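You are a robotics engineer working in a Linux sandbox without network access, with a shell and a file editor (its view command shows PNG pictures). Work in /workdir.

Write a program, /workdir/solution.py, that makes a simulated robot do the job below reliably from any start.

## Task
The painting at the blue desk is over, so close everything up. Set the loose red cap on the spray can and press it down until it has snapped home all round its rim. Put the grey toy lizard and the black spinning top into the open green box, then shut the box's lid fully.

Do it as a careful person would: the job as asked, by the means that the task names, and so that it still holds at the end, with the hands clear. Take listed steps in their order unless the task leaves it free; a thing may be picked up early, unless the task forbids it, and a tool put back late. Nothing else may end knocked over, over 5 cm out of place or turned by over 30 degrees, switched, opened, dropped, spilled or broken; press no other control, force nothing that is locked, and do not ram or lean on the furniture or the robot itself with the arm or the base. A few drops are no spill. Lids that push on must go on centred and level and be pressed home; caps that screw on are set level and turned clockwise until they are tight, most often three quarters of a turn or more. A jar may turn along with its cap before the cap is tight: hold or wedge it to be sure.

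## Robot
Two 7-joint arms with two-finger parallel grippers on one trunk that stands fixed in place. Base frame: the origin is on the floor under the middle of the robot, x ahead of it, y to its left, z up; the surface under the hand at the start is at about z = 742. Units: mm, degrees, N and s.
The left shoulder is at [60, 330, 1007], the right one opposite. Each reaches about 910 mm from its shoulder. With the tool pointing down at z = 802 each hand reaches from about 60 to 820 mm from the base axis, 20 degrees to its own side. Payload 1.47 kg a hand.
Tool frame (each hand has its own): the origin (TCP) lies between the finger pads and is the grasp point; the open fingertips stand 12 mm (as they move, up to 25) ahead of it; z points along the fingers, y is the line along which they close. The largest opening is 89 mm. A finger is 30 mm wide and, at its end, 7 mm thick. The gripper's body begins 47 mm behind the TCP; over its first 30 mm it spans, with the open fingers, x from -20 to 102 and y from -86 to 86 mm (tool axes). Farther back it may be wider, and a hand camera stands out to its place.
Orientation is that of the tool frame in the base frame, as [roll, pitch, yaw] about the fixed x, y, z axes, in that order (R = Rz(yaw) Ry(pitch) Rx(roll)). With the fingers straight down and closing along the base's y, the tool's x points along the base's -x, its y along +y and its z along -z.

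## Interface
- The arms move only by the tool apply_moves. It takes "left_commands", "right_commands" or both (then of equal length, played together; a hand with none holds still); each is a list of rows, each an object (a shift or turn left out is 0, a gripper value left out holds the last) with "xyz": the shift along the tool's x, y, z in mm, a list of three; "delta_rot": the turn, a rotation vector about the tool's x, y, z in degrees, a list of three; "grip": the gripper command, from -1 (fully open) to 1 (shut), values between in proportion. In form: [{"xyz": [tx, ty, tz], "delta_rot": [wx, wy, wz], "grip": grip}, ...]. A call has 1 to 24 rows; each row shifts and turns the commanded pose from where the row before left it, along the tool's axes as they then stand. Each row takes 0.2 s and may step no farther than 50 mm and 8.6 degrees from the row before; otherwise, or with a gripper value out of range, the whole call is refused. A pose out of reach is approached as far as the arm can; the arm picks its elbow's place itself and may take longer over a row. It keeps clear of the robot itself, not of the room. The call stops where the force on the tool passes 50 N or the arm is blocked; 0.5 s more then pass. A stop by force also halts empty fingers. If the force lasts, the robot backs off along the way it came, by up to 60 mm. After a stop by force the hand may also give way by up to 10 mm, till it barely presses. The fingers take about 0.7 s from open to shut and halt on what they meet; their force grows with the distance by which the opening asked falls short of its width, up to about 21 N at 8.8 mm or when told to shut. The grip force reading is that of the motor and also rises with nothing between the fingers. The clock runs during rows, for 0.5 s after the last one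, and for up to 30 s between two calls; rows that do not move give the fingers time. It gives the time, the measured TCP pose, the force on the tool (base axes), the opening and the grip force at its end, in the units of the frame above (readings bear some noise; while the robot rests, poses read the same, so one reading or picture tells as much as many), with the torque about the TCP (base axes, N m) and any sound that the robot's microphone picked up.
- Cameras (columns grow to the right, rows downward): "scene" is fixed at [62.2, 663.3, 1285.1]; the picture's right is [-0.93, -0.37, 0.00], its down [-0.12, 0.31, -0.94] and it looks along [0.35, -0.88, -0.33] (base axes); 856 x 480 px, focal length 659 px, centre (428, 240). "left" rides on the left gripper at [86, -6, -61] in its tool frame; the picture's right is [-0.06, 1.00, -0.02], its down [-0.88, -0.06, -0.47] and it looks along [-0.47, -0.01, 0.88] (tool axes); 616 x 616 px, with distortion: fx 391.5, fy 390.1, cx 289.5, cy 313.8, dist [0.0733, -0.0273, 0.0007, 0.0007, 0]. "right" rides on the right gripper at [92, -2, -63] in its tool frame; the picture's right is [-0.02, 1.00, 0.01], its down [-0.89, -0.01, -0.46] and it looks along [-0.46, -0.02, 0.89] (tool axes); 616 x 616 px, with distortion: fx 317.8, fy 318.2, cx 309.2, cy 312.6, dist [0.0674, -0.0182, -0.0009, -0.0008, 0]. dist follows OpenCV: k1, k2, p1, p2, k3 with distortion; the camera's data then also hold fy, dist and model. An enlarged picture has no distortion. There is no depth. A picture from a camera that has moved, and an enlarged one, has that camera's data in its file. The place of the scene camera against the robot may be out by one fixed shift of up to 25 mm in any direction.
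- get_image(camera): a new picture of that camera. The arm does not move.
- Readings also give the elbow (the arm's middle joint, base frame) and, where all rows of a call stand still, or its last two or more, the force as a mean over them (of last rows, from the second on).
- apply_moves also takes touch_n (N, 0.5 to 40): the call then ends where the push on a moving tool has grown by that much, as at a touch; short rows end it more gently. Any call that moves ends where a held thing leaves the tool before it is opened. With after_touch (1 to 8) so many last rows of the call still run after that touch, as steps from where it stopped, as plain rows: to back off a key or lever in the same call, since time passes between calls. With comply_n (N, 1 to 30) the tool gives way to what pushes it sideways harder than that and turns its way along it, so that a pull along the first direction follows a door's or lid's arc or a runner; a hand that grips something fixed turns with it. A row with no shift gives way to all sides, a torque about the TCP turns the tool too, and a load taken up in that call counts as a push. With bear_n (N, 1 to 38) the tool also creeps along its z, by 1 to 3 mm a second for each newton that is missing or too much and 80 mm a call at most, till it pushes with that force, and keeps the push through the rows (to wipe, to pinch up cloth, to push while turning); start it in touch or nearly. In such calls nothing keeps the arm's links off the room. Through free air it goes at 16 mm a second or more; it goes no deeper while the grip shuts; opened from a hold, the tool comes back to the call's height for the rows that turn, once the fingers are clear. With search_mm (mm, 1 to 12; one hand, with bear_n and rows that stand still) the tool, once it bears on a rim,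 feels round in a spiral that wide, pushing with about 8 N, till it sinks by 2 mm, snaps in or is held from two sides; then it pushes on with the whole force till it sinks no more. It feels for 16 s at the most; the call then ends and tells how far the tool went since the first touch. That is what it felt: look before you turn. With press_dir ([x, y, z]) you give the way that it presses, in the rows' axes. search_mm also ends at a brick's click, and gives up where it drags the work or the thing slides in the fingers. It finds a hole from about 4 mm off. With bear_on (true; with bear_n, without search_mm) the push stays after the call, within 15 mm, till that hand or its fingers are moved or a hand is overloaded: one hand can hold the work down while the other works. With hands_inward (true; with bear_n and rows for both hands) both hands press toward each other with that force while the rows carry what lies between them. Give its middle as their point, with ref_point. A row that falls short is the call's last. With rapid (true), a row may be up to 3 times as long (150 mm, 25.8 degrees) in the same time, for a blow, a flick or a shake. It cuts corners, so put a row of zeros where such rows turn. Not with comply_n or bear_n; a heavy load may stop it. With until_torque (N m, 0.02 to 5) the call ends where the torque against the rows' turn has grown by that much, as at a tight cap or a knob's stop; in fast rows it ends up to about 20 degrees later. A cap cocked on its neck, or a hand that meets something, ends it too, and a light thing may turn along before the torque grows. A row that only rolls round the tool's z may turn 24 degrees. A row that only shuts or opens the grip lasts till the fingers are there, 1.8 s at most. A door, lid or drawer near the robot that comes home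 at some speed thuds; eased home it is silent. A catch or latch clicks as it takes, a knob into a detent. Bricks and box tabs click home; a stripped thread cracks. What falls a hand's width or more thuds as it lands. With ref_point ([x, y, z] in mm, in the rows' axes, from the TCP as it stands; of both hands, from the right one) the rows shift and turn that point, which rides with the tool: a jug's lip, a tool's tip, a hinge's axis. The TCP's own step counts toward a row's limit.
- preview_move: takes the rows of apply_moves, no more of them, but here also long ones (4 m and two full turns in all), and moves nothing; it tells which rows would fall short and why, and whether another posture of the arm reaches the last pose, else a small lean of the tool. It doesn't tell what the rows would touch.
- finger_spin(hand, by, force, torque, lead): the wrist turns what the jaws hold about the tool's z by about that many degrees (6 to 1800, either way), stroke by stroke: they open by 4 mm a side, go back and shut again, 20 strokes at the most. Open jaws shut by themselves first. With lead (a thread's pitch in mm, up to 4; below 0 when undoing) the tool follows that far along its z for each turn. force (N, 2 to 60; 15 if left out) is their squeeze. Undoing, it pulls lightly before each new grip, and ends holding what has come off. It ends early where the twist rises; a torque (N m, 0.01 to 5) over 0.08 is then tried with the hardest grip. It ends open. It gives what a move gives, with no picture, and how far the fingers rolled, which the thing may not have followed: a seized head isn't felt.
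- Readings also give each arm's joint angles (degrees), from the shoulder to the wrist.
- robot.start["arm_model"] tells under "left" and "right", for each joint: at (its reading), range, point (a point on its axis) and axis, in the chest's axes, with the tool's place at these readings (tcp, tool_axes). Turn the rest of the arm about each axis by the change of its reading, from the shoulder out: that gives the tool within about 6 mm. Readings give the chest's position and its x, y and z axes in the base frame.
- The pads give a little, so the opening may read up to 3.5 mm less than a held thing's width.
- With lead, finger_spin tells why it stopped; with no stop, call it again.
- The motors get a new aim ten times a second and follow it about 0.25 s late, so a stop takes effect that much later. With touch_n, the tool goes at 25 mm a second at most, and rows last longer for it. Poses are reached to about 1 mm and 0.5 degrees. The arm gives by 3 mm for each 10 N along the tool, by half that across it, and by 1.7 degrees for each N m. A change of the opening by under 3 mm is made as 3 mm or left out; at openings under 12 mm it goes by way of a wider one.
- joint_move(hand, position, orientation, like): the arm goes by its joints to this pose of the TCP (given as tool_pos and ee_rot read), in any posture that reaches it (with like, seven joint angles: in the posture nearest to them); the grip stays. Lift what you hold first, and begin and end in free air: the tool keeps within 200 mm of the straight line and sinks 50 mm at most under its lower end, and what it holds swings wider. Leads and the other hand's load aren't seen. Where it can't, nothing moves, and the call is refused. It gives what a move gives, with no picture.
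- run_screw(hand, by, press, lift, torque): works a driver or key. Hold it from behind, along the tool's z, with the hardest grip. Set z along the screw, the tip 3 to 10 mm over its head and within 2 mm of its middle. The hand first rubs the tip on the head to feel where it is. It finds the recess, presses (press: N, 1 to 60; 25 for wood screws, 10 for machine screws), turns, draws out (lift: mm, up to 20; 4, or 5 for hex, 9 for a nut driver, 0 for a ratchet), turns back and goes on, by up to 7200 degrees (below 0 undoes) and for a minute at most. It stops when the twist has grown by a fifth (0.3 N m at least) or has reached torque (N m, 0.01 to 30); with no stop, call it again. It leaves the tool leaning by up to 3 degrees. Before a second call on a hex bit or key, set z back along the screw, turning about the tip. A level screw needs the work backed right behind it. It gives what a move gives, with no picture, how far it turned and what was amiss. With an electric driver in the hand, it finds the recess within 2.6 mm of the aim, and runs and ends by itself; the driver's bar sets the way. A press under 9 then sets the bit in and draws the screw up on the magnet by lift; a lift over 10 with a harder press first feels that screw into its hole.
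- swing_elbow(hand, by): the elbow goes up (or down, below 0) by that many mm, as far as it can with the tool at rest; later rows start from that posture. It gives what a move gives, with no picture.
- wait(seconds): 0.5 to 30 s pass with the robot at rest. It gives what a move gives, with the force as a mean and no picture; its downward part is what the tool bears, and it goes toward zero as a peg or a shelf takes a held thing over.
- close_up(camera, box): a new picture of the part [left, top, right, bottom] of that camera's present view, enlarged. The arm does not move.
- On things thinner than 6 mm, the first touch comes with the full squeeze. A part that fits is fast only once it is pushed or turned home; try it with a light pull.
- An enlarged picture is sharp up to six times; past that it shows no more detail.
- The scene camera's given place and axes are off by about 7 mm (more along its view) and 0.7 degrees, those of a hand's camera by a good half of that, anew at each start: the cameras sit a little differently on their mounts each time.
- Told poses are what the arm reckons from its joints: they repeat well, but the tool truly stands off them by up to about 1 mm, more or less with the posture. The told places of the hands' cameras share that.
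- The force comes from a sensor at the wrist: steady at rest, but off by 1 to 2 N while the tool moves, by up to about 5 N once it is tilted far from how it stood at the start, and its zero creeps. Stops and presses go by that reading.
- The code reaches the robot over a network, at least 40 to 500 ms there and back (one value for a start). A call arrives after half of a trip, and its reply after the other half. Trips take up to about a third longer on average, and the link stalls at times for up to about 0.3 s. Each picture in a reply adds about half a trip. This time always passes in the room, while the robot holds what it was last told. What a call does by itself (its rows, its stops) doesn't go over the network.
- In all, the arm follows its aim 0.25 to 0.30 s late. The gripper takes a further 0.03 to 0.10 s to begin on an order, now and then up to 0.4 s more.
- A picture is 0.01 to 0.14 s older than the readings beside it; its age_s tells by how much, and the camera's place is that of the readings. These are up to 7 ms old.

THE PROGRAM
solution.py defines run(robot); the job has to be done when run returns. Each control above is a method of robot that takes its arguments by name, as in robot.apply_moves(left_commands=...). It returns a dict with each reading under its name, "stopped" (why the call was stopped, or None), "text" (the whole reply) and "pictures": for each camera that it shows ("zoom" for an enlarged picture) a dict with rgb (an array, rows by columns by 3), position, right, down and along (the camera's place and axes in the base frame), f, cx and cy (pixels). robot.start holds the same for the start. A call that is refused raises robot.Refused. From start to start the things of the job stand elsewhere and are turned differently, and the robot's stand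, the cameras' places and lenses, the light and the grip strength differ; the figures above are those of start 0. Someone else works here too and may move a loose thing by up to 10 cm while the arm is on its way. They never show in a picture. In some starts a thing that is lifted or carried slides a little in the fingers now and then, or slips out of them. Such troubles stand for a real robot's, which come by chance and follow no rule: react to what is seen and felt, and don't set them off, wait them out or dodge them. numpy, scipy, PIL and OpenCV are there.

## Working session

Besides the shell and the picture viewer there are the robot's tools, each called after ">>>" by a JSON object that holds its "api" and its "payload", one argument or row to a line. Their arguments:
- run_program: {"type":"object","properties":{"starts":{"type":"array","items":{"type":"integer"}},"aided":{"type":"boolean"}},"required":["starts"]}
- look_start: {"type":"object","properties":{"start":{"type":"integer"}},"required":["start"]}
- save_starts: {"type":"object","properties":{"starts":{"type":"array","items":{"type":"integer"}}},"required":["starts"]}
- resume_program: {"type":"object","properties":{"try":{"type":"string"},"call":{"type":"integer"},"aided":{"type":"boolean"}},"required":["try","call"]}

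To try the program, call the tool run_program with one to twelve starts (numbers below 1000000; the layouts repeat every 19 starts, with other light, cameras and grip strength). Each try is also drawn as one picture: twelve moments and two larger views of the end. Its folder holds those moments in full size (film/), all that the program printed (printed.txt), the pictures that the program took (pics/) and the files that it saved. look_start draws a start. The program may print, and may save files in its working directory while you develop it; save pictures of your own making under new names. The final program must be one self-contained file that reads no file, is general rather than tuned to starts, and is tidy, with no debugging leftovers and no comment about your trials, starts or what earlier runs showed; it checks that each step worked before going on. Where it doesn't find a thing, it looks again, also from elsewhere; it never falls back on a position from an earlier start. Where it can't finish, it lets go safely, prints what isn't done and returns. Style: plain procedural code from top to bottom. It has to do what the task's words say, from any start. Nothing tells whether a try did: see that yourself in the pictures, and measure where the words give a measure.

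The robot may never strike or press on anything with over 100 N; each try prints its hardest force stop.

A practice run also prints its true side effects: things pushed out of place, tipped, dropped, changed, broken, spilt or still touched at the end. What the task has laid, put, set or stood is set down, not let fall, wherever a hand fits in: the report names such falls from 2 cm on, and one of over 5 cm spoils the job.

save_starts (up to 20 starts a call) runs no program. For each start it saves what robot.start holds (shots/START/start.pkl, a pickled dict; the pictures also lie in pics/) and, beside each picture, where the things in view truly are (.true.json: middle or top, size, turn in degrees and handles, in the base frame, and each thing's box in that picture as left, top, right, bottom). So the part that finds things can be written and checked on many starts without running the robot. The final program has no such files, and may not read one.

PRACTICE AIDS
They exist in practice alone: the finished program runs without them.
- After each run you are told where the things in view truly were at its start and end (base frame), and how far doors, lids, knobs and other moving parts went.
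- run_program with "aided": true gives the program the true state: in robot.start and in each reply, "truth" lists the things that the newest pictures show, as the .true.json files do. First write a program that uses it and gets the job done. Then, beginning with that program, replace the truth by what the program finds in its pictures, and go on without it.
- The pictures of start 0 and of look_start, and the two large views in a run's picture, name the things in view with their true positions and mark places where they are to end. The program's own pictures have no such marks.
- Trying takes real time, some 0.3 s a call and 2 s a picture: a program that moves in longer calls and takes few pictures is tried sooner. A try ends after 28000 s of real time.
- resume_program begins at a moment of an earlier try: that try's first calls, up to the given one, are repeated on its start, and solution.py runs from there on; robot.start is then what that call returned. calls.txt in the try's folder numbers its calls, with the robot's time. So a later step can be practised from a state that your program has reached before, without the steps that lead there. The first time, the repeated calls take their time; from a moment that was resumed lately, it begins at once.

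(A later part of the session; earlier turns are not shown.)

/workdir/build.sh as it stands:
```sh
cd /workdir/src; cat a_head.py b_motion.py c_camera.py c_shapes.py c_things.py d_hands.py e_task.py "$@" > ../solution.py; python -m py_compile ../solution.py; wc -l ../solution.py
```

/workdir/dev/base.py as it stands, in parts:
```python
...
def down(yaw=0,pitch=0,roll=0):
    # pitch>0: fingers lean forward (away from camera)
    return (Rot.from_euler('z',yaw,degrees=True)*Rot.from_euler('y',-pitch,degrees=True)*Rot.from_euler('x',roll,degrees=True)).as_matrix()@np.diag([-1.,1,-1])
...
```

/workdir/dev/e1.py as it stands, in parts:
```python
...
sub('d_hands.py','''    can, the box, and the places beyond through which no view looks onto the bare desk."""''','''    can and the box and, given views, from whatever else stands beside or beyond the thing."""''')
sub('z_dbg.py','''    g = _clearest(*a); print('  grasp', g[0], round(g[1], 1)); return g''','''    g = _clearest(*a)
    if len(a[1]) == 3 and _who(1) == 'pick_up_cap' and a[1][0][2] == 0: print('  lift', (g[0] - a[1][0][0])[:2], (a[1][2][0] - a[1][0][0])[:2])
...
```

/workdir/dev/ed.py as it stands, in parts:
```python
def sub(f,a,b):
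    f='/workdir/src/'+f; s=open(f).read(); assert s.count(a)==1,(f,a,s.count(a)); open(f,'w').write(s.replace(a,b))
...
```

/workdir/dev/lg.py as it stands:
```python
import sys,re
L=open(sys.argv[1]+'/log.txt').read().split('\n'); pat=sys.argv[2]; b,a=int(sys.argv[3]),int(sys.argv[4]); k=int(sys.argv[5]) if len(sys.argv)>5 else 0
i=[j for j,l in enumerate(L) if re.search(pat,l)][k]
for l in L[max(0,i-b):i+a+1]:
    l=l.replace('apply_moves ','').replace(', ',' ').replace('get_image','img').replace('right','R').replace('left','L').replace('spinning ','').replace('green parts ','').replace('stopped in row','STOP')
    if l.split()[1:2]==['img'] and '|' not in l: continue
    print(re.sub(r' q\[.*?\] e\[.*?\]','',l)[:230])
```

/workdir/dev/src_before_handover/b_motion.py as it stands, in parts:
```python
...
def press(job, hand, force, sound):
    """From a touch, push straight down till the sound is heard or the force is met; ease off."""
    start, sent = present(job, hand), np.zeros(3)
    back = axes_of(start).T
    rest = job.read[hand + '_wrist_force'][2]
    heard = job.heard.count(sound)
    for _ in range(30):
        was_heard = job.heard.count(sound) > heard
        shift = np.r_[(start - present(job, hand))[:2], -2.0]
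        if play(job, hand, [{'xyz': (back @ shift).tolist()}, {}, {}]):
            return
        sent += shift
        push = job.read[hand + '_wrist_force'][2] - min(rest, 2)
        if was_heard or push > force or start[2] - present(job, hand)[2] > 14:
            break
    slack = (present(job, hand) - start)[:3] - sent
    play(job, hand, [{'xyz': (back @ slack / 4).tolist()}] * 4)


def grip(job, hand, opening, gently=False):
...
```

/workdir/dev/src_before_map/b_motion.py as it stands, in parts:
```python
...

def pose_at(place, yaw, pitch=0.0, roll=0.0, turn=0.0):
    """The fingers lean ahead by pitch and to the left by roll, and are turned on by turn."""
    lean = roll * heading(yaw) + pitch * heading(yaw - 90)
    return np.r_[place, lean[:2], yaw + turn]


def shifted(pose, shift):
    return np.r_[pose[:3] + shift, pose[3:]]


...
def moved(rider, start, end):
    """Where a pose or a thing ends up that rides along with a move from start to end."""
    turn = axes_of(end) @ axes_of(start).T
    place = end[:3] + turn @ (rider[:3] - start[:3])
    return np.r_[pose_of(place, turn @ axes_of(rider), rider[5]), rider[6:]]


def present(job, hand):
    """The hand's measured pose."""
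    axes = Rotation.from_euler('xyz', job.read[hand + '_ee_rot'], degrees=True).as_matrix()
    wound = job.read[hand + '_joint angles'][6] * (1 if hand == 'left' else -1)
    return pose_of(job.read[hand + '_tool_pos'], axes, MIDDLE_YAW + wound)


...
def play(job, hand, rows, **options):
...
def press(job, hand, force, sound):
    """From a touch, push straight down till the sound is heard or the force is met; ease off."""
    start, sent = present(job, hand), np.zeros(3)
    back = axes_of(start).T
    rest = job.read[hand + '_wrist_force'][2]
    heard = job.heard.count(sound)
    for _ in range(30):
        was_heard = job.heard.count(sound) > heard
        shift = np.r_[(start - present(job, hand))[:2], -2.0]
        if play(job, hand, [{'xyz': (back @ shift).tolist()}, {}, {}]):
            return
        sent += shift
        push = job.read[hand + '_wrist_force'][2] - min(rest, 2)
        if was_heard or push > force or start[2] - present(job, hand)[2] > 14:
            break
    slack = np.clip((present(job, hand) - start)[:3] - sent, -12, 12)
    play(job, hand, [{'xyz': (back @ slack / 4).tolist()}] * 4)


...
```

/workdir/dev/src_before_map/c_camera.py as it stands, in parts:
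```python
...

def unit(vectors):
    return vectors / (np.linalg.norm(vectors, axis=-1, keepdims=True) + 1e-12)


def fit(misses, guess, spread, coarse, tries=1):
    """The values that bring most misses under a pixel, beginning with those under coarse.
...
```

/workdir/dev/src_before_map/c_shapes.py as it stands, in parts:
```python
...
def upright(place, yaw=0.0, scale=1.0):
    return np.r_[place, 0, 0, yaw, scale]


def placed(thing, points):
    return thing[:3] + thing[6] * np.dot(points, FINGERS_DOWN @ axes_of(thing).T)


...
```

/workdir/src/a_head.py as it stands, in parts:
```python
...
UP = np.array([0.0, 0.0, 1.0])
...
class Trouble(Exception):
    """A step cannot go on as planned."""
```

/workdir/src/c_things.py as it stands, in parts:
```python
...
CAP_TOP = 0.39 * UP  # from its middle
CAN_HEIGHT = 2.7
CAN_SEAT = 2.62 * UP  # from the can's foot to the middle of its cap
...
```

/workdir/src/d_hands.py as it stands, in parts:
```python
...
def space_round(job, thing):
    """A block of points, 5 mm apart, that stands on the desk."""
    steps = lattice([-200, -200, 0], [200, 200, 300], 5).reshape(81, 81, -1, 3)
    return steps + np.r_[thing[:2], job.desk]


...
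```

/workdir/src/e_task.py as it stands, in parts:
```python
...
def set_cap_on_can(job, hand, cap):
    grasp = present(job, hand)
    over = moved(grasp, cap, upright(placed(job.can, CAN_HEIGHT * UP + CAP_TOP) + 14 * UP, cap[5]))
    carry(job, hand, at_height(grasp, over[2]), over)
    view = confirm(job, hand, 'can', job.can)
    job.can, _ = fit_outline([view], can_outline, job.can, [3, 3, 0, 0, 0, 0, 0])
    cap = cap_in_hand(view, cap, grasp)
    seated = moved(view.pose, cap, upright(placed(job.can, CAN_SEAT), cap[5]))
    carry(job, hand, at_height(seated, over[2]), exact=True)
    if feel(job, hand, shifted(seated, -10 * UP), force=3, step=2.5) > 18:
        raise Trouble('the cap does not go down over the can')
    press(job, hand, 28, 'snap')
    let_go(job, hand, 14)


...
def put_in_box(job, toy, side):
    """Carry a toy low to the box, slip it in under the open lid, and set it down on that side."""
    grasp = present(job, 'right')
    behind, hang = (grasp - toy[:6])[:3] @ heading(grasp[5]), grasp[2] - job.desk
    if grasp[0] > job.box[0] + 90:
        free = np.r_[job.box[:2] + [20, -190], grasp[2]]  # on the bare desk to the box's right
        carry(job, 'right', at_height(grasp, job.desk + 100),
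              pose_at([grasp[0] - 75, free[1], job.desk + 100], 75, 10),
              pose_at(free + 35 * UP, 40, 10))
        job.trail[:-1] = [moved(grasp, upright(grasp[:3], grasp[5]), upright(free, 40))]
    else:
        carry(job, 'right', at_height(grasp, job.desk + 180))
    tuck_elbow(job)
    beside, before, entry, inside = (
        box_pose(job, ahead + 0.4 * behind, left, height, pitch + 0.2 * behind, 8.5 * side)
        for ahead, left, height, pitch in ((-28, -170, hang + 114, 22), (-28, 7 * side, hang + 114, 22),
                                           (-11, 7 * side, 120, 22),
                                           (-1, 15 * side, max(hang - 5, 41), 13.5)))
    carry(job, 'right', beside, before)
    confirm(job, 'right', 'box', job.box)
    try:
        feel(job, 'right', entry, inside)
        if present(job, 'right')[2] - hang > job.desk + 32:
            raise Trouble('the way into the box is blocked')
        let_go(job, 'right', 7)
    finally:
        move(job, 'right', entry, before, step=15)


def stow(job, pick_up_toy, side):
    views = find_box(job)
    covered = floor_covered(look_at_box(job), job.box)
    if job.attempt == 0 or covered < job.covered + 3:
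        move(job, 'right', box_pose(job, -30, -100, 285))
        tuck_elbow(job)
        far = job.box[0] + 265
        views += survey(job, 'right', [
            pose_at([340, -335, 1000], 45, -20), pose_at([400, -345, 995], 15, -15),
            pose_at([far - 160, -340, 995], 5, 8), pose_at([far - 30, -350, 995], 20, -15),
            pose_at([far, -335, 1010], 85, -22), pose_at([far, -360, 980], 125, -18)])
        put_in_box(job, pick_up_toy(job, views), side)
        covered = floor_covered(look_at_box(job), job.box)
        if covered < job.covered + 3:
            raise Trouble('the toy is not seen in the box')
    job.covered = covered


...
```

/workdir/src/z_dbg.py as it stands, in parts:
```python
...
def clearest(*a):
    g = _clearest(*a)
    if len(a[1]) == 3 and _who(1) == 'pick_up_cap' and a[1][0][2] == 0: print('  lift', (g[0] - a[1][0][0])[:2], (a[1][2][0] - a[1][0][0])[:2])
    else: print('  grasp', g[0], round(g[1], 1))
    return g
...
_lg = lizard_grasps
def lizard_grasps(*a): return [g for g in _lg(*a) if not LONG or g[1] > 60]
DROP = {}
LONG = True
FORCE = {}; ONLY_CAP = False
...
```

```bash
cd /workdir/dev && grep -A1 "stopped" ../runs/028_start42/log.txt | sed 's/ q\[.*\] e\[[^]]*\]//' | cut -c1-200 | grep -v "^--"
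```

```text
42 apply_moves left t77.8 [437.8, -42.5, 951.3] [-179.1, 10.2, -168.1] w62.0 F[-0.1, 0.1, 0.1] stopped in row 12 (left hand): the force  | lid: 439 -43 935 t1 y-124 | green parts box lid: 429 -179 929
##   feel set_cap_on_can 32.5
87 apply_moves left t167.2 [436.5, -41.8, 930.1] [-179.8, 10.2, 160.0] w61.6 F[-0.1, -0.2, 0.8] stopped in row 20 (left hand): the force  | lid: 438 -42 914 t0 y-124
##   feel set_cap_on_can 11.0
102 apply_moves left t188.7 [438.6, -41.9, 962.2] [179.8, 0.4, -159.9] w0.0 F[-0.4, 0.6, 0.6] stopped in row 10 (left hand): the force 
##   feel press_cap_home 10.5
121 apply_moves left t213.9 [451.4, -37.9, 962.2] [180.0, 0.1, -160.0] w0.0 F[-0.2, 0.5, 0.7] stopped in row 10 (left hand): the force 
##   feel press_cap_home 10.5
137 apply_moves left t234.8 [454.7, -40.2, 962.5] [-178.7, 0.1, -160.1] w0.0 F[0.3, -0.3, 1.3] stopped in row 4 (left hand): the force   | lid: 437 -42 913 t0 y-124 | spray can: 437 -42 835 t0 y-90
##   press 212.5 0.3 
140 apply_moves left t239.2 [434.2, -29.1, 962.1] [-179.9, -0.2, -160.1] w0.0 F[-0.7, 0.4, 0.7] stopped in row 10 (left hand): the force 
##   feel press_cap_home 10.4
159 apply_moves left t263.8 [425.8, -47.0, 962.1] [179.9, 0.2, -160.1] w0.0 F[-0.6, 0.7, 0.8] stopped in row 10 (left hand): the force 
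##   feel press_cap_home 10.4
178 apply_moves left t288.6 [442.8, -55.4, 962.2] [-179.7, 0.1, -159.8] w0.0 F[-0.3, 0.5, 0.9] stopped in row 10 (left hand): the force 
##   feel press_cap_home 10.5
269 apply_moves right t420.3 [626.0, -497.8, 766.6] [179.7, 0.1, -4.0] w78.8 F[-0.1, -0.2, 0.1] stopped in row 18 (right hand): the forc 
##   feel pick_up 2.8
280 apply_moves right t444.8 [379.5, -156.8, 821.1] [-179.4, 19.9, -165.1] w57.2 F[0.8, -0.4, 0.2] stopped in row 20 (right hand): the held  | grey: 385 -157 760 t0 y87
281 apply_moves right t446.7 [354.9, -157.0, 883.9] [-176.9, 24.8, -164.7] w57.2 F[0.9, -0.4, -0.1]  
351 apply_moves right t558.0 [372.2, -181.5, 817.2] [-165.2, 9.1, -164.0] w49.7 F[0.2, -0.1, 0.5] stopped in row 5 (right hand): the force  | grey: 386 -157 760 t0 y87 | spinning top: 374 -188 790 t14
##   feel put_in_box 18.1
372 apply_moves right t593.3 [338.8, -160.3, 872.2] [-179.9, 0.0, -165.0] w0.0 F[0.3, 0.0, 1.1] stopped in row 13 (right hand): the forc  | green parts box lid: 378 -169 859 n2.4
##   feel shut_lid 18.3
```

```bash
cd /workdir/dev && python lg.py ../runs/028_start42 "^137 " 17 4; python lg.py ../runs/028_start44 "press 2.* -14.5" 16 3
```

```text
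121 L t213.9 [451.4 -37.9 962.2] [180.0 0.1 -160.0] w0.0 F[-0.2 0.5 0.7] STOP 10 (L hand): the force 
##   feel press_cap_home 10.5
122 L t215.1 [451.5 -38.0 962.2] [-179.9 0.2 -160.0] w0.0 F[-0.8 1.1 3.3]  
123 L t216.4 [451.6 -38.1 962.1] [-179.8 0.2 -160.0] w0.0 F[-0.9 1.5 5.9]  
124 L t217.7 [451.7 -38.2 962.1] [-179.7 0.2 -160.0] w0.0 F[-1.2 1.8 8.7]  
125 L t218.9 [451.5 -37.8 962.0] [-179.5 0.3 -160.0] w0.0 F[-1.8 1.3 11.5]  
126 L t220.2 [452.4 -38.9 962.0] [-179.4 0.3 -160.0] w0.0 F[-1.8 2.3 14.4]   | lid: 439 -43 913 t0 y-124 | spray can: 439 -43 835 t0 y-89
127 L t221.5 [451.2 -37.8 961.9] [-179.3 0.4 -160.0] w0.0 F[-1.5 1.9 16.8]   | lid: 438 -42 913 t0 y-124 | spray can: 438 -42 834 t0 y-89
128 L t222.8 [451.8 -38.2 961.7] [-179.1 0.3 -160.0] w0.0 F[-2.7 2.4 20.0]   | lid: 439 -42 913 t0 y-124
129 L t224.1 [451.9 -38.2 961.7] [-179.0 0.3 -160.0] w0.0 F[-2.9 2.8 22.5]   | spray can: 439 -42 834 t0 y-89
130 L t225.3 [451.5 -38.0 961.6] [-178.9 0.4 -160.0] w0.0 F[-3.1 3.1 25.0]   | spray can: 438 -42 834 t0 y-89
131 L t226.6 [451.6 -38.1 961.6] [-178.8 0.4 -160.0] w0.0 F[-3.4 3.5 27.7]  
132 L t227.9 [451.6 -38.2 961.6] [-178.6 0.4 -160.0] w0.0 F[-3.5 4.1 30.1]   | lid: 439 -43 913 t0 y-124 | spray can: 438 -42 834 t0 y-90
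133 L t229.2 [451.9 -38.5 961.6] [-178.5 0.4 -160.0] w0.0 F[-3.7 4.3 32.8]   | spray can: 439 -43 835 t0 y-90
134 L t230.6 [451.6 -38.0 961.5] [-178.3 0.4 -160.1] w0.0 F[-4.4 4.1 35.2]   | lid: 439 -42 913 t0 y-124 | spray can: 439 -42 834 t0 y-90
135 L t231.8 [451.6 -38.2 961.5] [-178.3 0.5 -160.1] w0.0 F[-3.8 4.8 36.7]   | lid: 439 -43 913 t0 y-124
136 L t233.1 [451.9 -38.1 961.5] [-178.1 0.4 -160.1] w0.0 F[-4.6 4.6 39.3]  
137 L t234.8 [454.7 -40.2 962.5] [-178.7 0.1 -160.1] w0.0 F[0.3 -0.3 1.3] STOP 4 (L hand): the force   | lid: 437 -42 913 t0 y-124 | spray can: 437 -42 835 t0 y-90
##   press 212.5 0.3 
138 L t235.6 [450.3 -37.2 974.5] [179.8 0.2 -160.1] w0.0 F[-0.4 0.5 0.0]   | lid: 438 -42 913 t0 y-124 | spray can: 438 -42 834 t0 y-90
139 L t236.5 [433.8 -29.3 976.1] [-179.8 -0.1 -160.1] w0.0 F[-0.2 0.6 0.0]  
140 L t239.2 [434.2 -29.1 962.1] [-179.9 -0.2 -160.1] w0.0 F[-0.7 0.4 0.7] STOP 10 (L hand): the force 
41 L t94.1 [322.2 50.5 951.2] [-179.5 9.6 -160.2] w70.7 F[-0.3 0.1 0.5] STOP 21 (L hand): the force  | lid: 324 51 937 t1 y-118
##   feel set_cap_on_can 11.0
42 L t95.7 [322.2 50.1 951.0] [-179.5 9.7 -160.2] w70.7 F[-1.0 0.6 3.4]  
43 L t97.3 [322.2 50.2 950.8] [-179.4 9.9 -160.2] w70.7 F[-1.7 0.5 6.7]  
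44 L t98.9 [322.2 49.9 950.4] [-179.4 9.9 -160.2] w70.7 F[-2.8 1.4 10.6]  
45 L t100.5 [322.1 50.1 950.4] [-179.3 9.9 -160.2] w70.7 F[-2.9 0.6 12.0]  
46 L t102.2 [322.3 49.9 950.1] [-179.2 10.0 -160.2] w70.7 F[-3.8 1.5 15.3]   | lid: 324 50 937 t0 y-118 | spray can: 323 50 846 t0 y-105
47 L t103.8 [322.4 50.1 949.8] [-179.0 10.0 -160.2] w70.7 F[-4.4 1.3 17.9]  
48 L t105.3 [322.6 50.4 947.5] [-178.9 10.0 -160.2] w70.7 F[-4.4 0.2 18.2]   | lid: 324 50 937 t0 y-119
49 L t107.0 [322.5 50.1 946.2] [-179.0 10.0 -160.2] w70.7 F[-3.0 1.6 18.3]  
50 L t108.6 [322.9 50.1 944.6] [-178.9 10.1 -160.2] w70.7 F[-2.2 0.7 18.6]  
51 L t110.2 [322.5 50.4 942.6] [-178.8 10.1 -160.1] w70.7 F[-0.6 0.3 18.4]   | lid: 324 50 937 t0 y-120
52 L t111.8 [322.6 50.6 941.4] [-178.6 10.1 -160.1] w70.4 F[0.1 -0.7 18.4]   | lid: 323 51 937 t1 y-120
53 L t113.4 [322.4 50.2 938.2] [-178.8 10.1 -160.1] w70.4 F[-0.1 -0.1 18.1]   | lid: 324 51 937 t0 y-121
54 L t115.0 [322.0 50.8 936.5] [-178.7 10.1 -160.1] w70.4 F[0.3 -1.0 18.3]   | lid: 323 51 937 t1 y-122
55 L t116.8 [322.0 50.5 936.7] [-179.3 9.7 -160.1] w70.4 F[-0.6 0.2 2.8]  
##   press 200.3 -14.5 
56 L t119.0 [322.1 50.6 936.3] [-179.4 9.2 -160.2] w84.8 F[-0.1 0.0 -0.1]   | lid: 323 51 937 t0 y-122
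57 L t121.0 [321.7 51.3 1053.5] [179.8 0.2 -160.3] w84.8 F[0.1 -0.4 0.1]   | nozzle tray: 598 -312 764 t0 y-99
```

```bash
cd /workdir/dev && python lg.py ../runs/028_start42 "^121 " 7 0; python lg.py ../runs/028_start42 "^159 " 7 0;  python lg.py ../runs/028_start42 "press.*click" 7 2; grep -h "force stops [1-9]" -r ../runs/*/printed.txt | head; grep -B1 "##   press" ../runs/0*/log.txt | grep stopped | cut -c1-150
```

```text
115 L t205.5 [439.1 -42.3 961.5] [-178.5 0.5 -160.0] w0.0 F[-4.7 5.3 36.2]   | lid: 438 -43 913 t0 y-124
116 L t207.0 [438.9 -41.9 961.5] [-178.4 0.5 -160.0] w0.0 F[-4.6 5.7 38.8]   | lid: 438 -42 913 t0 y-124
117 L t208.4 [441.0 -44.1 962.1] [-179.2 0.3 -160.0] w0.0 F[-3.3 3.2 22.9]   | lid: 440 -44 913 t1 y-124 | spray can: 439 -43 835 t1 y-89
##   press 212.5 -0.1 
118 L t209.3 [436.2 -40.5 962.4] [179.3 0.2 -160.0] w0.0 F[1.1 -0.4 3.6]   | lid: 436 -40 914 t1 y-124 | spray can: 437 -41 835 t1 y-89
119 L t210.3 [437.6 -41.1 972.5] [179.6 -0.2 -160.0] w0.0 F[-0.4 0.5 -0.1]   | lid: 438 -42 913 t0 y-124 | spray can: 438 -42 834 t0 y-89
120 L t211.2 [450.8 -38.0 976.3] [-179.7 -0.3 -160.1] w0.0 F[-0.2 0.4 0.1]  
121 L t213.9 [451.4 -37.9 962.2] [180.0 0.1 -160.0] w0.0 F[-0.2 0.5 0.7] STOP 10 (L hand): the force 
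153 L t255.8 [434.2 -29.2 961.4] [-178.8 0.3 -159.6] w0.0 F[-6.2 5.0 35.6]  
154 L t257.1 [434.6 -29.4 961.4] [-178.7 0.3 -159.6] w0.0 F[-7.6 6.4 39.0]  
155 L t258.6 [436.0 -30.9 962.0] [-179.4 0.1 -159.6] w0.0 F[-4.9 4.0 23.1]   | lid: 439 -44 913 t1 y-124 | spray can: 439 -43 835 t1 y-89
##   press 212.4 -0.1 
156 L t259.4 [433.1 -28.6 962.0] [179.8 0.0 -160.0] w0.0 F[0.5 -0.1 3.0]   | lid: 437 -42 913 t1 y-124 | spray can: 437 -42 835 t1 y-90
157 L t260.3 [431.9 -28.7 973.3] [179.5 -0.2 -160.1] w0.0 F[-0.3 0.3 -0.1]   | lid: 438 -42 913 t0 y-124 | spray can: 438 -43 834 t0 y-90
158 L t261.2 [425.6 -46.7 975.9] [179.9 0.2 -160.1] w0.0 F[-0.3 0.2 0.1]   | lid: 438 -43 913 t0 y-124
159 L t263.8 [425.8 -47.0 962.1] [179.9 0.2 -160.1] w0.0 F[-0.6 0.7 0.8] STOP 10 (L hand): the force 
##   feel shut_lid 18.3
373 R t594.6 [339.1 -159.9 871.5] [-179.9 0.1 -165.1] w0.0 F[-0.1 -0.8 3.1]   | box lid: 378 -169 859 n2.2
374 R t595.9 [338.8 -159.8 870.9] [-179.9 0.2 -165.1] w0.0 F[-0.3 -1.2 5.0]   | box: 376 -168 811 t0 y-102 | box lid: 378 -169 859 n2
375 R t597.2 [339.3 -160.1 869.2] [-179.9 0.4 -165.0] w0.0 F[-0.6 0.1 7.4]   | box lid: 378 -169 858 n1
376 R t598.5 [339.1 -159.9 868.1] [-179.9 0.4 -165.0] w0.0 F[-0.2 -0.4 7.1]  click | box lid: 378 -169 857 n0.2
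377 R t599.7 [339.0 -159.7 867.4] [180.0 0.6 -165.0] w0.0 F[-0.4 0.3 11.0]   | box lid: 378 -169 857 n-0
378 R t601.2 [338.9 -159.8 868.1] [-179.9 0.0 -165.0] w0.0 F[-1.0 -0.2 0.9]   | grey: 387 -155 760 t0 y88 | top: 376 -219 773 t71 y63 | box lid: 379 -169 857 n-0
##   press 122.5 -4.1 click
379 R t602.1 [338.4 -160.1 892.4] [179.7 0.3 -165.1] w0.0 F[0.1 -0.1 -0.5]  
380 R t604.4 [369.2 -165.4 1030.8] [173.0 -13.6 -164.2] w0.0 F[-0.5 0.8 0.2]  
../runs/028_start42/log.txt-137 apply_moves left t234.8 [454.7, -40.2, 962.5] [-178.7, 0.1, -160.1] w0.0 F[0.3, -0.3, 1.3] q[51, 13, -9, 101, 2, 64, -
```

```bash
cd /workdir/dev && export OMP_NUM_THREADS=1 && python - <<'EOF'
from ed import *
sub('b_motion.py','''    slack = np.clip((present(job, hand) - start)[:3] - sent, -12, 12)
    play(job, hand, [{'xyz': (back @ slack / 4).tolist()}] * 4)
''','''    slack = (present(job, hand) - start)[:3] - sent
    slack = unit(slack) * min(np.linalg.norm(slack), abs(push))  # the arm gives under 1 mm a newton
    play(job, hand, [{'xyz': (back @ slack / 6).tolist()}] * 6)
''')
sub('c_camera.py','''def unit(vectors):
    return vectors / (np.linalg.norm(vectors, axis=-1, keepdims=True) + 1e-12)


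''','')
sub('b_motion.py','''def pose_at(''','''def unit(vectors):
    return vectors / (np.linalg.norm(vectors, axis=-1, keepdims=True) + 1e-12)


def pose_at(''')
sub('e_task.py','''    grasp = present(job, hand)
    over = moved(grasp, cap, upright(placed(job.can, CAN_HEIGHT * UP + CAP_TOP) + 14 * UP, cap[5]))
''','''    """Carry the cap level over the can, look at both again, and push it down."""
    grasp = present(job, hand)
    seats = [(moved(grasp, cap, upright(placed(job.can, CAN_SEAT) - 10 * UP, cap[5] + turn)),
              cap[6], abs(turn) / 5) for turn in range(-60, 61, 10) if -25 < grasp[5] + turn < 305]
    seat, _ = clearest(job, seats, space_round(job, job.can))
    over = shifted(seat, job.can[6] * (CAN_HEIGHT * UP + CAP_TOP - CAN_SEAT) + 24 * UP)
''')
sub('e_task.py','''        raise Trouble('the cap does not go down over the can')''','''        job.failed.append(seat)
        raise Trouble('the cap does not go down over the can')''')
sub('e_task.py','''upright(free, 40))]
''','''upright(free, 40))]
        if job.held > 60:
            raise Trouble('so wide a grip does not fit into the box: the toy has to be taken anew')
''')
sub('e_task.py',"job.attempt == 0 or covered < job.covered + 3","job.attempt == 0 or covered < job.covered + 2")
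sub('e_task.py',"        if covered < job.covered + 3","        if covered < job.covered + 2")
sub('z_dbg.py',"if not LONG or g[1] > 60]","if not LONG or a[0][0] < 600 or g[1] > 60]")
EOF
bash ../build.sh z_dbg.py
```

```text
1245 ../solution.py
```

>>> {"api": "run_program", "payload": {
  "starts": [42,43],
  "aided": true
}}

```text
start 42: the program ran to its end; ended at 814 s after 490 calls; force stops 0; side effects: none; picture: runs/029_start42/film.png
truly, at the start (base frame, mm): spray can middle [438.0, -42.0, 834.0], turned -89.0 degrees; toy lizard middle [633.0, -499.0, 756.0], turned -94.0 degrees; green parts box inside top [379.0, -169.0, 754.0], turned -102.0 degrees; spinning top middle [641.0, -340.0, 777.0], turned 159.0 degrees; green parts box lid middle [430.0, -179.0, 929.0], turned to 112.0 degrees (shut 0.0, open 112.0); lid middle [391.0, 81.0, 775.0], turned -124.0 degrees; spool feeder lid middle [667.0, -38.0, 943.0], turned to -0.0 degrees (shut 0.0, open 72.0); model tower middle [511.0, -537.0, 783.0], turned -96.0 degrees; green parts box middle [376.0, -168.0, 811.0], turned -102.0 degrees; spool feeder dry button middle [502.0, -217.0, 785.0], slid to -0.0 (shut 0.0, open 3.0); gantry lead middle [528.0, 222.0, 830.0]; toy lizard middle [559.0, -466.0, 756.0], turned -36.0 degrees; open printer preheat button middle [407.0, 256.0, 776.0], slid to -0.0 (shut 0.0, open 3.0)
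truly, at the end (base frame, mm): spray can middle [440.0, -44.0, 834.0], turned -90.0 degrees; green parts box inside top [379.0, -169.0, 754.0], turned -102.0 degrees; green parts box lid middle [379.0, -169.0, 857.0], turned to -0.0 degrees (shut 0.0, open 112.0); lid middle [440.0, -44.0, 913.0], turned 114.0 degrees; green parts box middle [377.0, -168.0, 811.0], turned -102.0 degrees; spool feeder dry button middle [502.0, -217.0, 785.0], slid to -0.0 (shut 0.0, open 3.0); open printer stop button middle [410.0, 284.0, 776.0], slid to -0.0 (shut 0.0, open 3.0); open printer start button middle [414.0, 312.0, 776.0], slid to -0.0 (shut 0.0, open 3.0); open printer preheat button middle [407.0, 256.0, 776.0], slid to -0.0 (shut 0.0, open 3.0); open printer next file button middle [417.0, 339.0, 776.0], slid to -0.0 (shut 0.0, open 3.0); gantry lead middle [528.0, 222.0, 830.0]; filament spool middle [664.0, -170.0, 873.0], turned -6.0 degrees; spool feeder lid middle [667.0, -38.0, 943.0], turned to -0.0 degrees (shut 0.0, open 72.0); filament spool middle [673.0, -82.0, 873.0], turned -6.0 degrees; open printer gantry middle [662.0, 443.0, 999.0], slid to -0.0 (shut -112.0, open 100.0); spool feeder middle [665.0, -46.0, 814.0], turned -96.0 degrees
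truly, parts that move: green parts box lid turns from 0 (shut) to 112 (open) degrees: 112 at the start, -0 to 112 on the way, -0 at the end; spool feeder lid turns from 0 (shut) to 72 (open) degrees: -0 at the start, -0 to -0 on the way, -0 at the end; spool feeder dry button slides from 0 (shut) to 3 (open) mm: -0 at the start, -0 to -0 on the way, -0 at the end; open printer preheat button slides from 0 (shut) to 3 (open) mm: -0 at the start, -0 to -0 on the way, -0 at the end; open printer stop button slides from 0 (shut) to 3 (open) mm: -0 at the start, -0 to -0 on the way, -0 at the end; open printer start button slides from 0 (shut) to 3 (open) mm: -0 at the start, -0 to -0 on the way, -0 at the end; open printer next file button slides from 0 (shut) to 3 (open) mm: -0 at the start, -0 to -0 on the way, -0 at the end; open printer power switch turns from 0 (shut) to 50 (open) degrees: 50 at the start, 50 to 50 on the way, 50 at the end

start 43: the program ran to its end; ended at 578 s after 367 calls; force stops 0; side effects: none; picture: runs/029_start43/film.png
truly, at the start (base frame, mm): spray can middle [315.0, 62.0, 834.0], turned -139.0 degrees; toy lizard middle [640.0, -454.0, 748.0], turned -77.0 degrees; green parts box inside top [379.0, -124.0, 746.0], turned -104.0 degrees; spinning top middle [629.0, -319.0, 769.0], turned -18.0 degrees; green parts box lid middle [425.0, -136.0, 922.0], turned to 106.7 degrees (shut 0.0, open 112.0); green parts box middle [376.0, -124.0, 803.0], turned -104.0 degrees; lid middle [481.0, 130.0, 769.0], turned -55.0 degrees; spool feeder lid middle [675.0, -7.0, 935.0], turned to -0.0 degrees (shut 0.0, open 72.0); gantry lead middle [538.0, 255.0, 822.0]
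truly, at the end (base frame, mm): spray can middle [317.0, 60.0, 834.0], turned -139.0 degrees; green parts box inside top [379.0, -124.0, 746.0], turned -104.0 degrees; green parts box lid middle [379.0, -124.0, 849.0], turned to -0.0 degrees (shut 0.0, open 112.0); lid middle [317.0, 60.0, 920.0], turned -55.0 degrees; green parts box middle [377.0, -124.0, 803.0], turned -104.0 degrees; spool feeder dry button middle [508.0, -184.0, 777.0], slid to -0.0 (shut 0.0, open 3.0); open printer preheat button middle [418.0, 290.0, 768.0], slid to -0.0 (shut 0.0, open 3.0); open printer stop button middle [421.0, 318.0, 768.0], slid to -0.0 (shut 0.0, open 3.0); open printer start button middle [425.0, 345.0, 768.0], slid to -0.0 (shut 0.0, open 3.0); gantry lead middle [538.0, 255.0, 822.0]; open printer next file button middle [428.0, 373.0, 768.0], slid to -0.0 (shut 0.0, open 3.0); spool feeder lid middle [675.0, -7.0, 935.0], turned to -0.0 degrees (shut 0.0, open 72.0); filament spool middle [670.0, -138.0, 865.0], turned -7.0 degrees; open printer power switch middle [436.0, 445.0, 779.0], turned to 50.0 degrees (shut 0.0, open 50.0); filament spool middle [681.0, -51.0, 865.0], turned -7.0 degrees; spool feeder middle [673.0, -15.0, 806.0], turned -97.0 degrees
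truly, parts that move: green parts box lid turns from 0 (shut) to 112 (open) degrees: 106.7 at the start, -0 to 106.7 on the way, -0 at the end; spool feeder lid turns from 0 (shut) to 72 (open) degrees: -0 at the start, -0 to -0 on the way, -0 at the end; spool feeder dry button slides from 0 (shut) to 3 (open) mm: -0 at the start, -0 to -0 on the way, -0 at the end; open printer preheat button slides from 0 (shut) to 3 (open) mm: -0 at the start, -0 to -0 on the way, -0 at the end; open printer stop button slides from 0 (shut) to 3 (open) mm: -0 at the start, -0 to -0 on the way, -0 at the end; open printer start button slides from 0 (shut) to 3 (open) mm: -0 at the start, -0 to -0 on the way, -0 at the end; open printer next file button slides from 0 (shut) to 3 (open) mm: -0 at the start, -0 to -0 on the way, -0 at the end; open printer power switch turns from 0 (shut) to 50 (open) degrees: 50 at the start, 50 to 50 on the way, 50 at the end
```

```bash
cd /workdir/dev && python sm.py 029; python lg.py ../runs/029_start42 "##   press" 2 3 2
```

```text
029_start42 Fcap100 Fcan82 G(389,82 y12 l10 w61) cap100 cap100 cap94 L G(435,-43 y52 l10 w62) <<SLIP>>
   Fcap99(t180) Fcan83 G(406,36 y-20 l20 w7) cap100! cap88! cap77 L(-1,3/-1,3) held(-1.8 1 1.7 0.8 3.7 79) G(437,-42 y49 l2 w61) can41 held(1.2 0.5 -2.1 -0.8 0.3 87) f11.1 p-2.5snap cap95 h10.1 cap97 Fbox80 Fbox79 box80 c0 Fliz87 G(626,-497 y176 l0 w69) liz72 liz75 liz60 <<so wide a grip does not fit into the box: the toy has to be taken anew>>
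   Fbox77 box81 c0 Fliz86 G(394,-362 y130 l0 w22) liz84 liz61 f5.2 liz65 box73 box81 c8 Fbox72 box76 c8 Ftop72 G(642,-339 y90 l10 w50) top83 top71 top50 <<SLIP>>
   Fbox80 box81 c8 Ftop87 G(460,-359 y75 l10 w50) top75 top76! top71! box65 f7.9 box78 c29 Fbox72 f18.0 p-4.3click box81 <<Done: th>>
029_start43 Fcap100 Fcan84 G(477,129 y4 l20 w67) cap100 cap100 cap91 L(-7,2/-7,2) G(312,61 y4 l20 w67) can46 held(0.1 -0.6 -0.7 -0.1 -0.2 96) f9.9 p-1.1snap cap88 h8.8 cap86 Fbox85 Fbox72 box85 c0 Fliz85 G(633,-453 y14 l0 w69) liz78 liz75 f2.6 liz38 <<so wide a grip does not fit into the box: the toy has to be taken anew>>
   Fbox75 box84 c0 Fliz78 G(403,-309 y130 l0 w22) liz70 liz63 f4.7 liz58 box76 box85 c8 Fbox75 box87 c8 Ftop75 G(629,-318 y75 l10 w50) top83 top78! top48 box71 f7.1 box85 c29 Fbox74 f18.1 p-4.6click box83 <<Done: th>>
150 L t260.5 [452.3 -37.6 961.5] [-178.0 0.4 -159.9] w0.0 F[-3.5 6.0 39.0]  
151 L t262.4 [452.3 -37.5 961.9] [-179.8 -0.1 -159.9] w0.0 F[-0.8 0.7 2.8]  
##   press 212.2 -0.2 
152 L t263.2 [451.7 -37.2 974.7] [-179.8 -0.2 -159.9] w0.0 F[-0.4 0.4 0.0]  
153 L t264.1 [434.4 -29.0 975.5] [179.8 0.2 -160.5] w0.0 F[-0.3 0.4 0.1]  
154 L t266.8 [434.8 -29.5 962.2] [179.8 0.2 -160.0] w0.0 F[-0.4 0.2 0.2] STOP 10 (L hand): the force 
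```

```bash
cd /workdir && sed -i 's/^LONG = True/LONG = False/' src/z_dbg.py && bash build.sh z_dbg.py
```

```text
1245 ../solution.py
```

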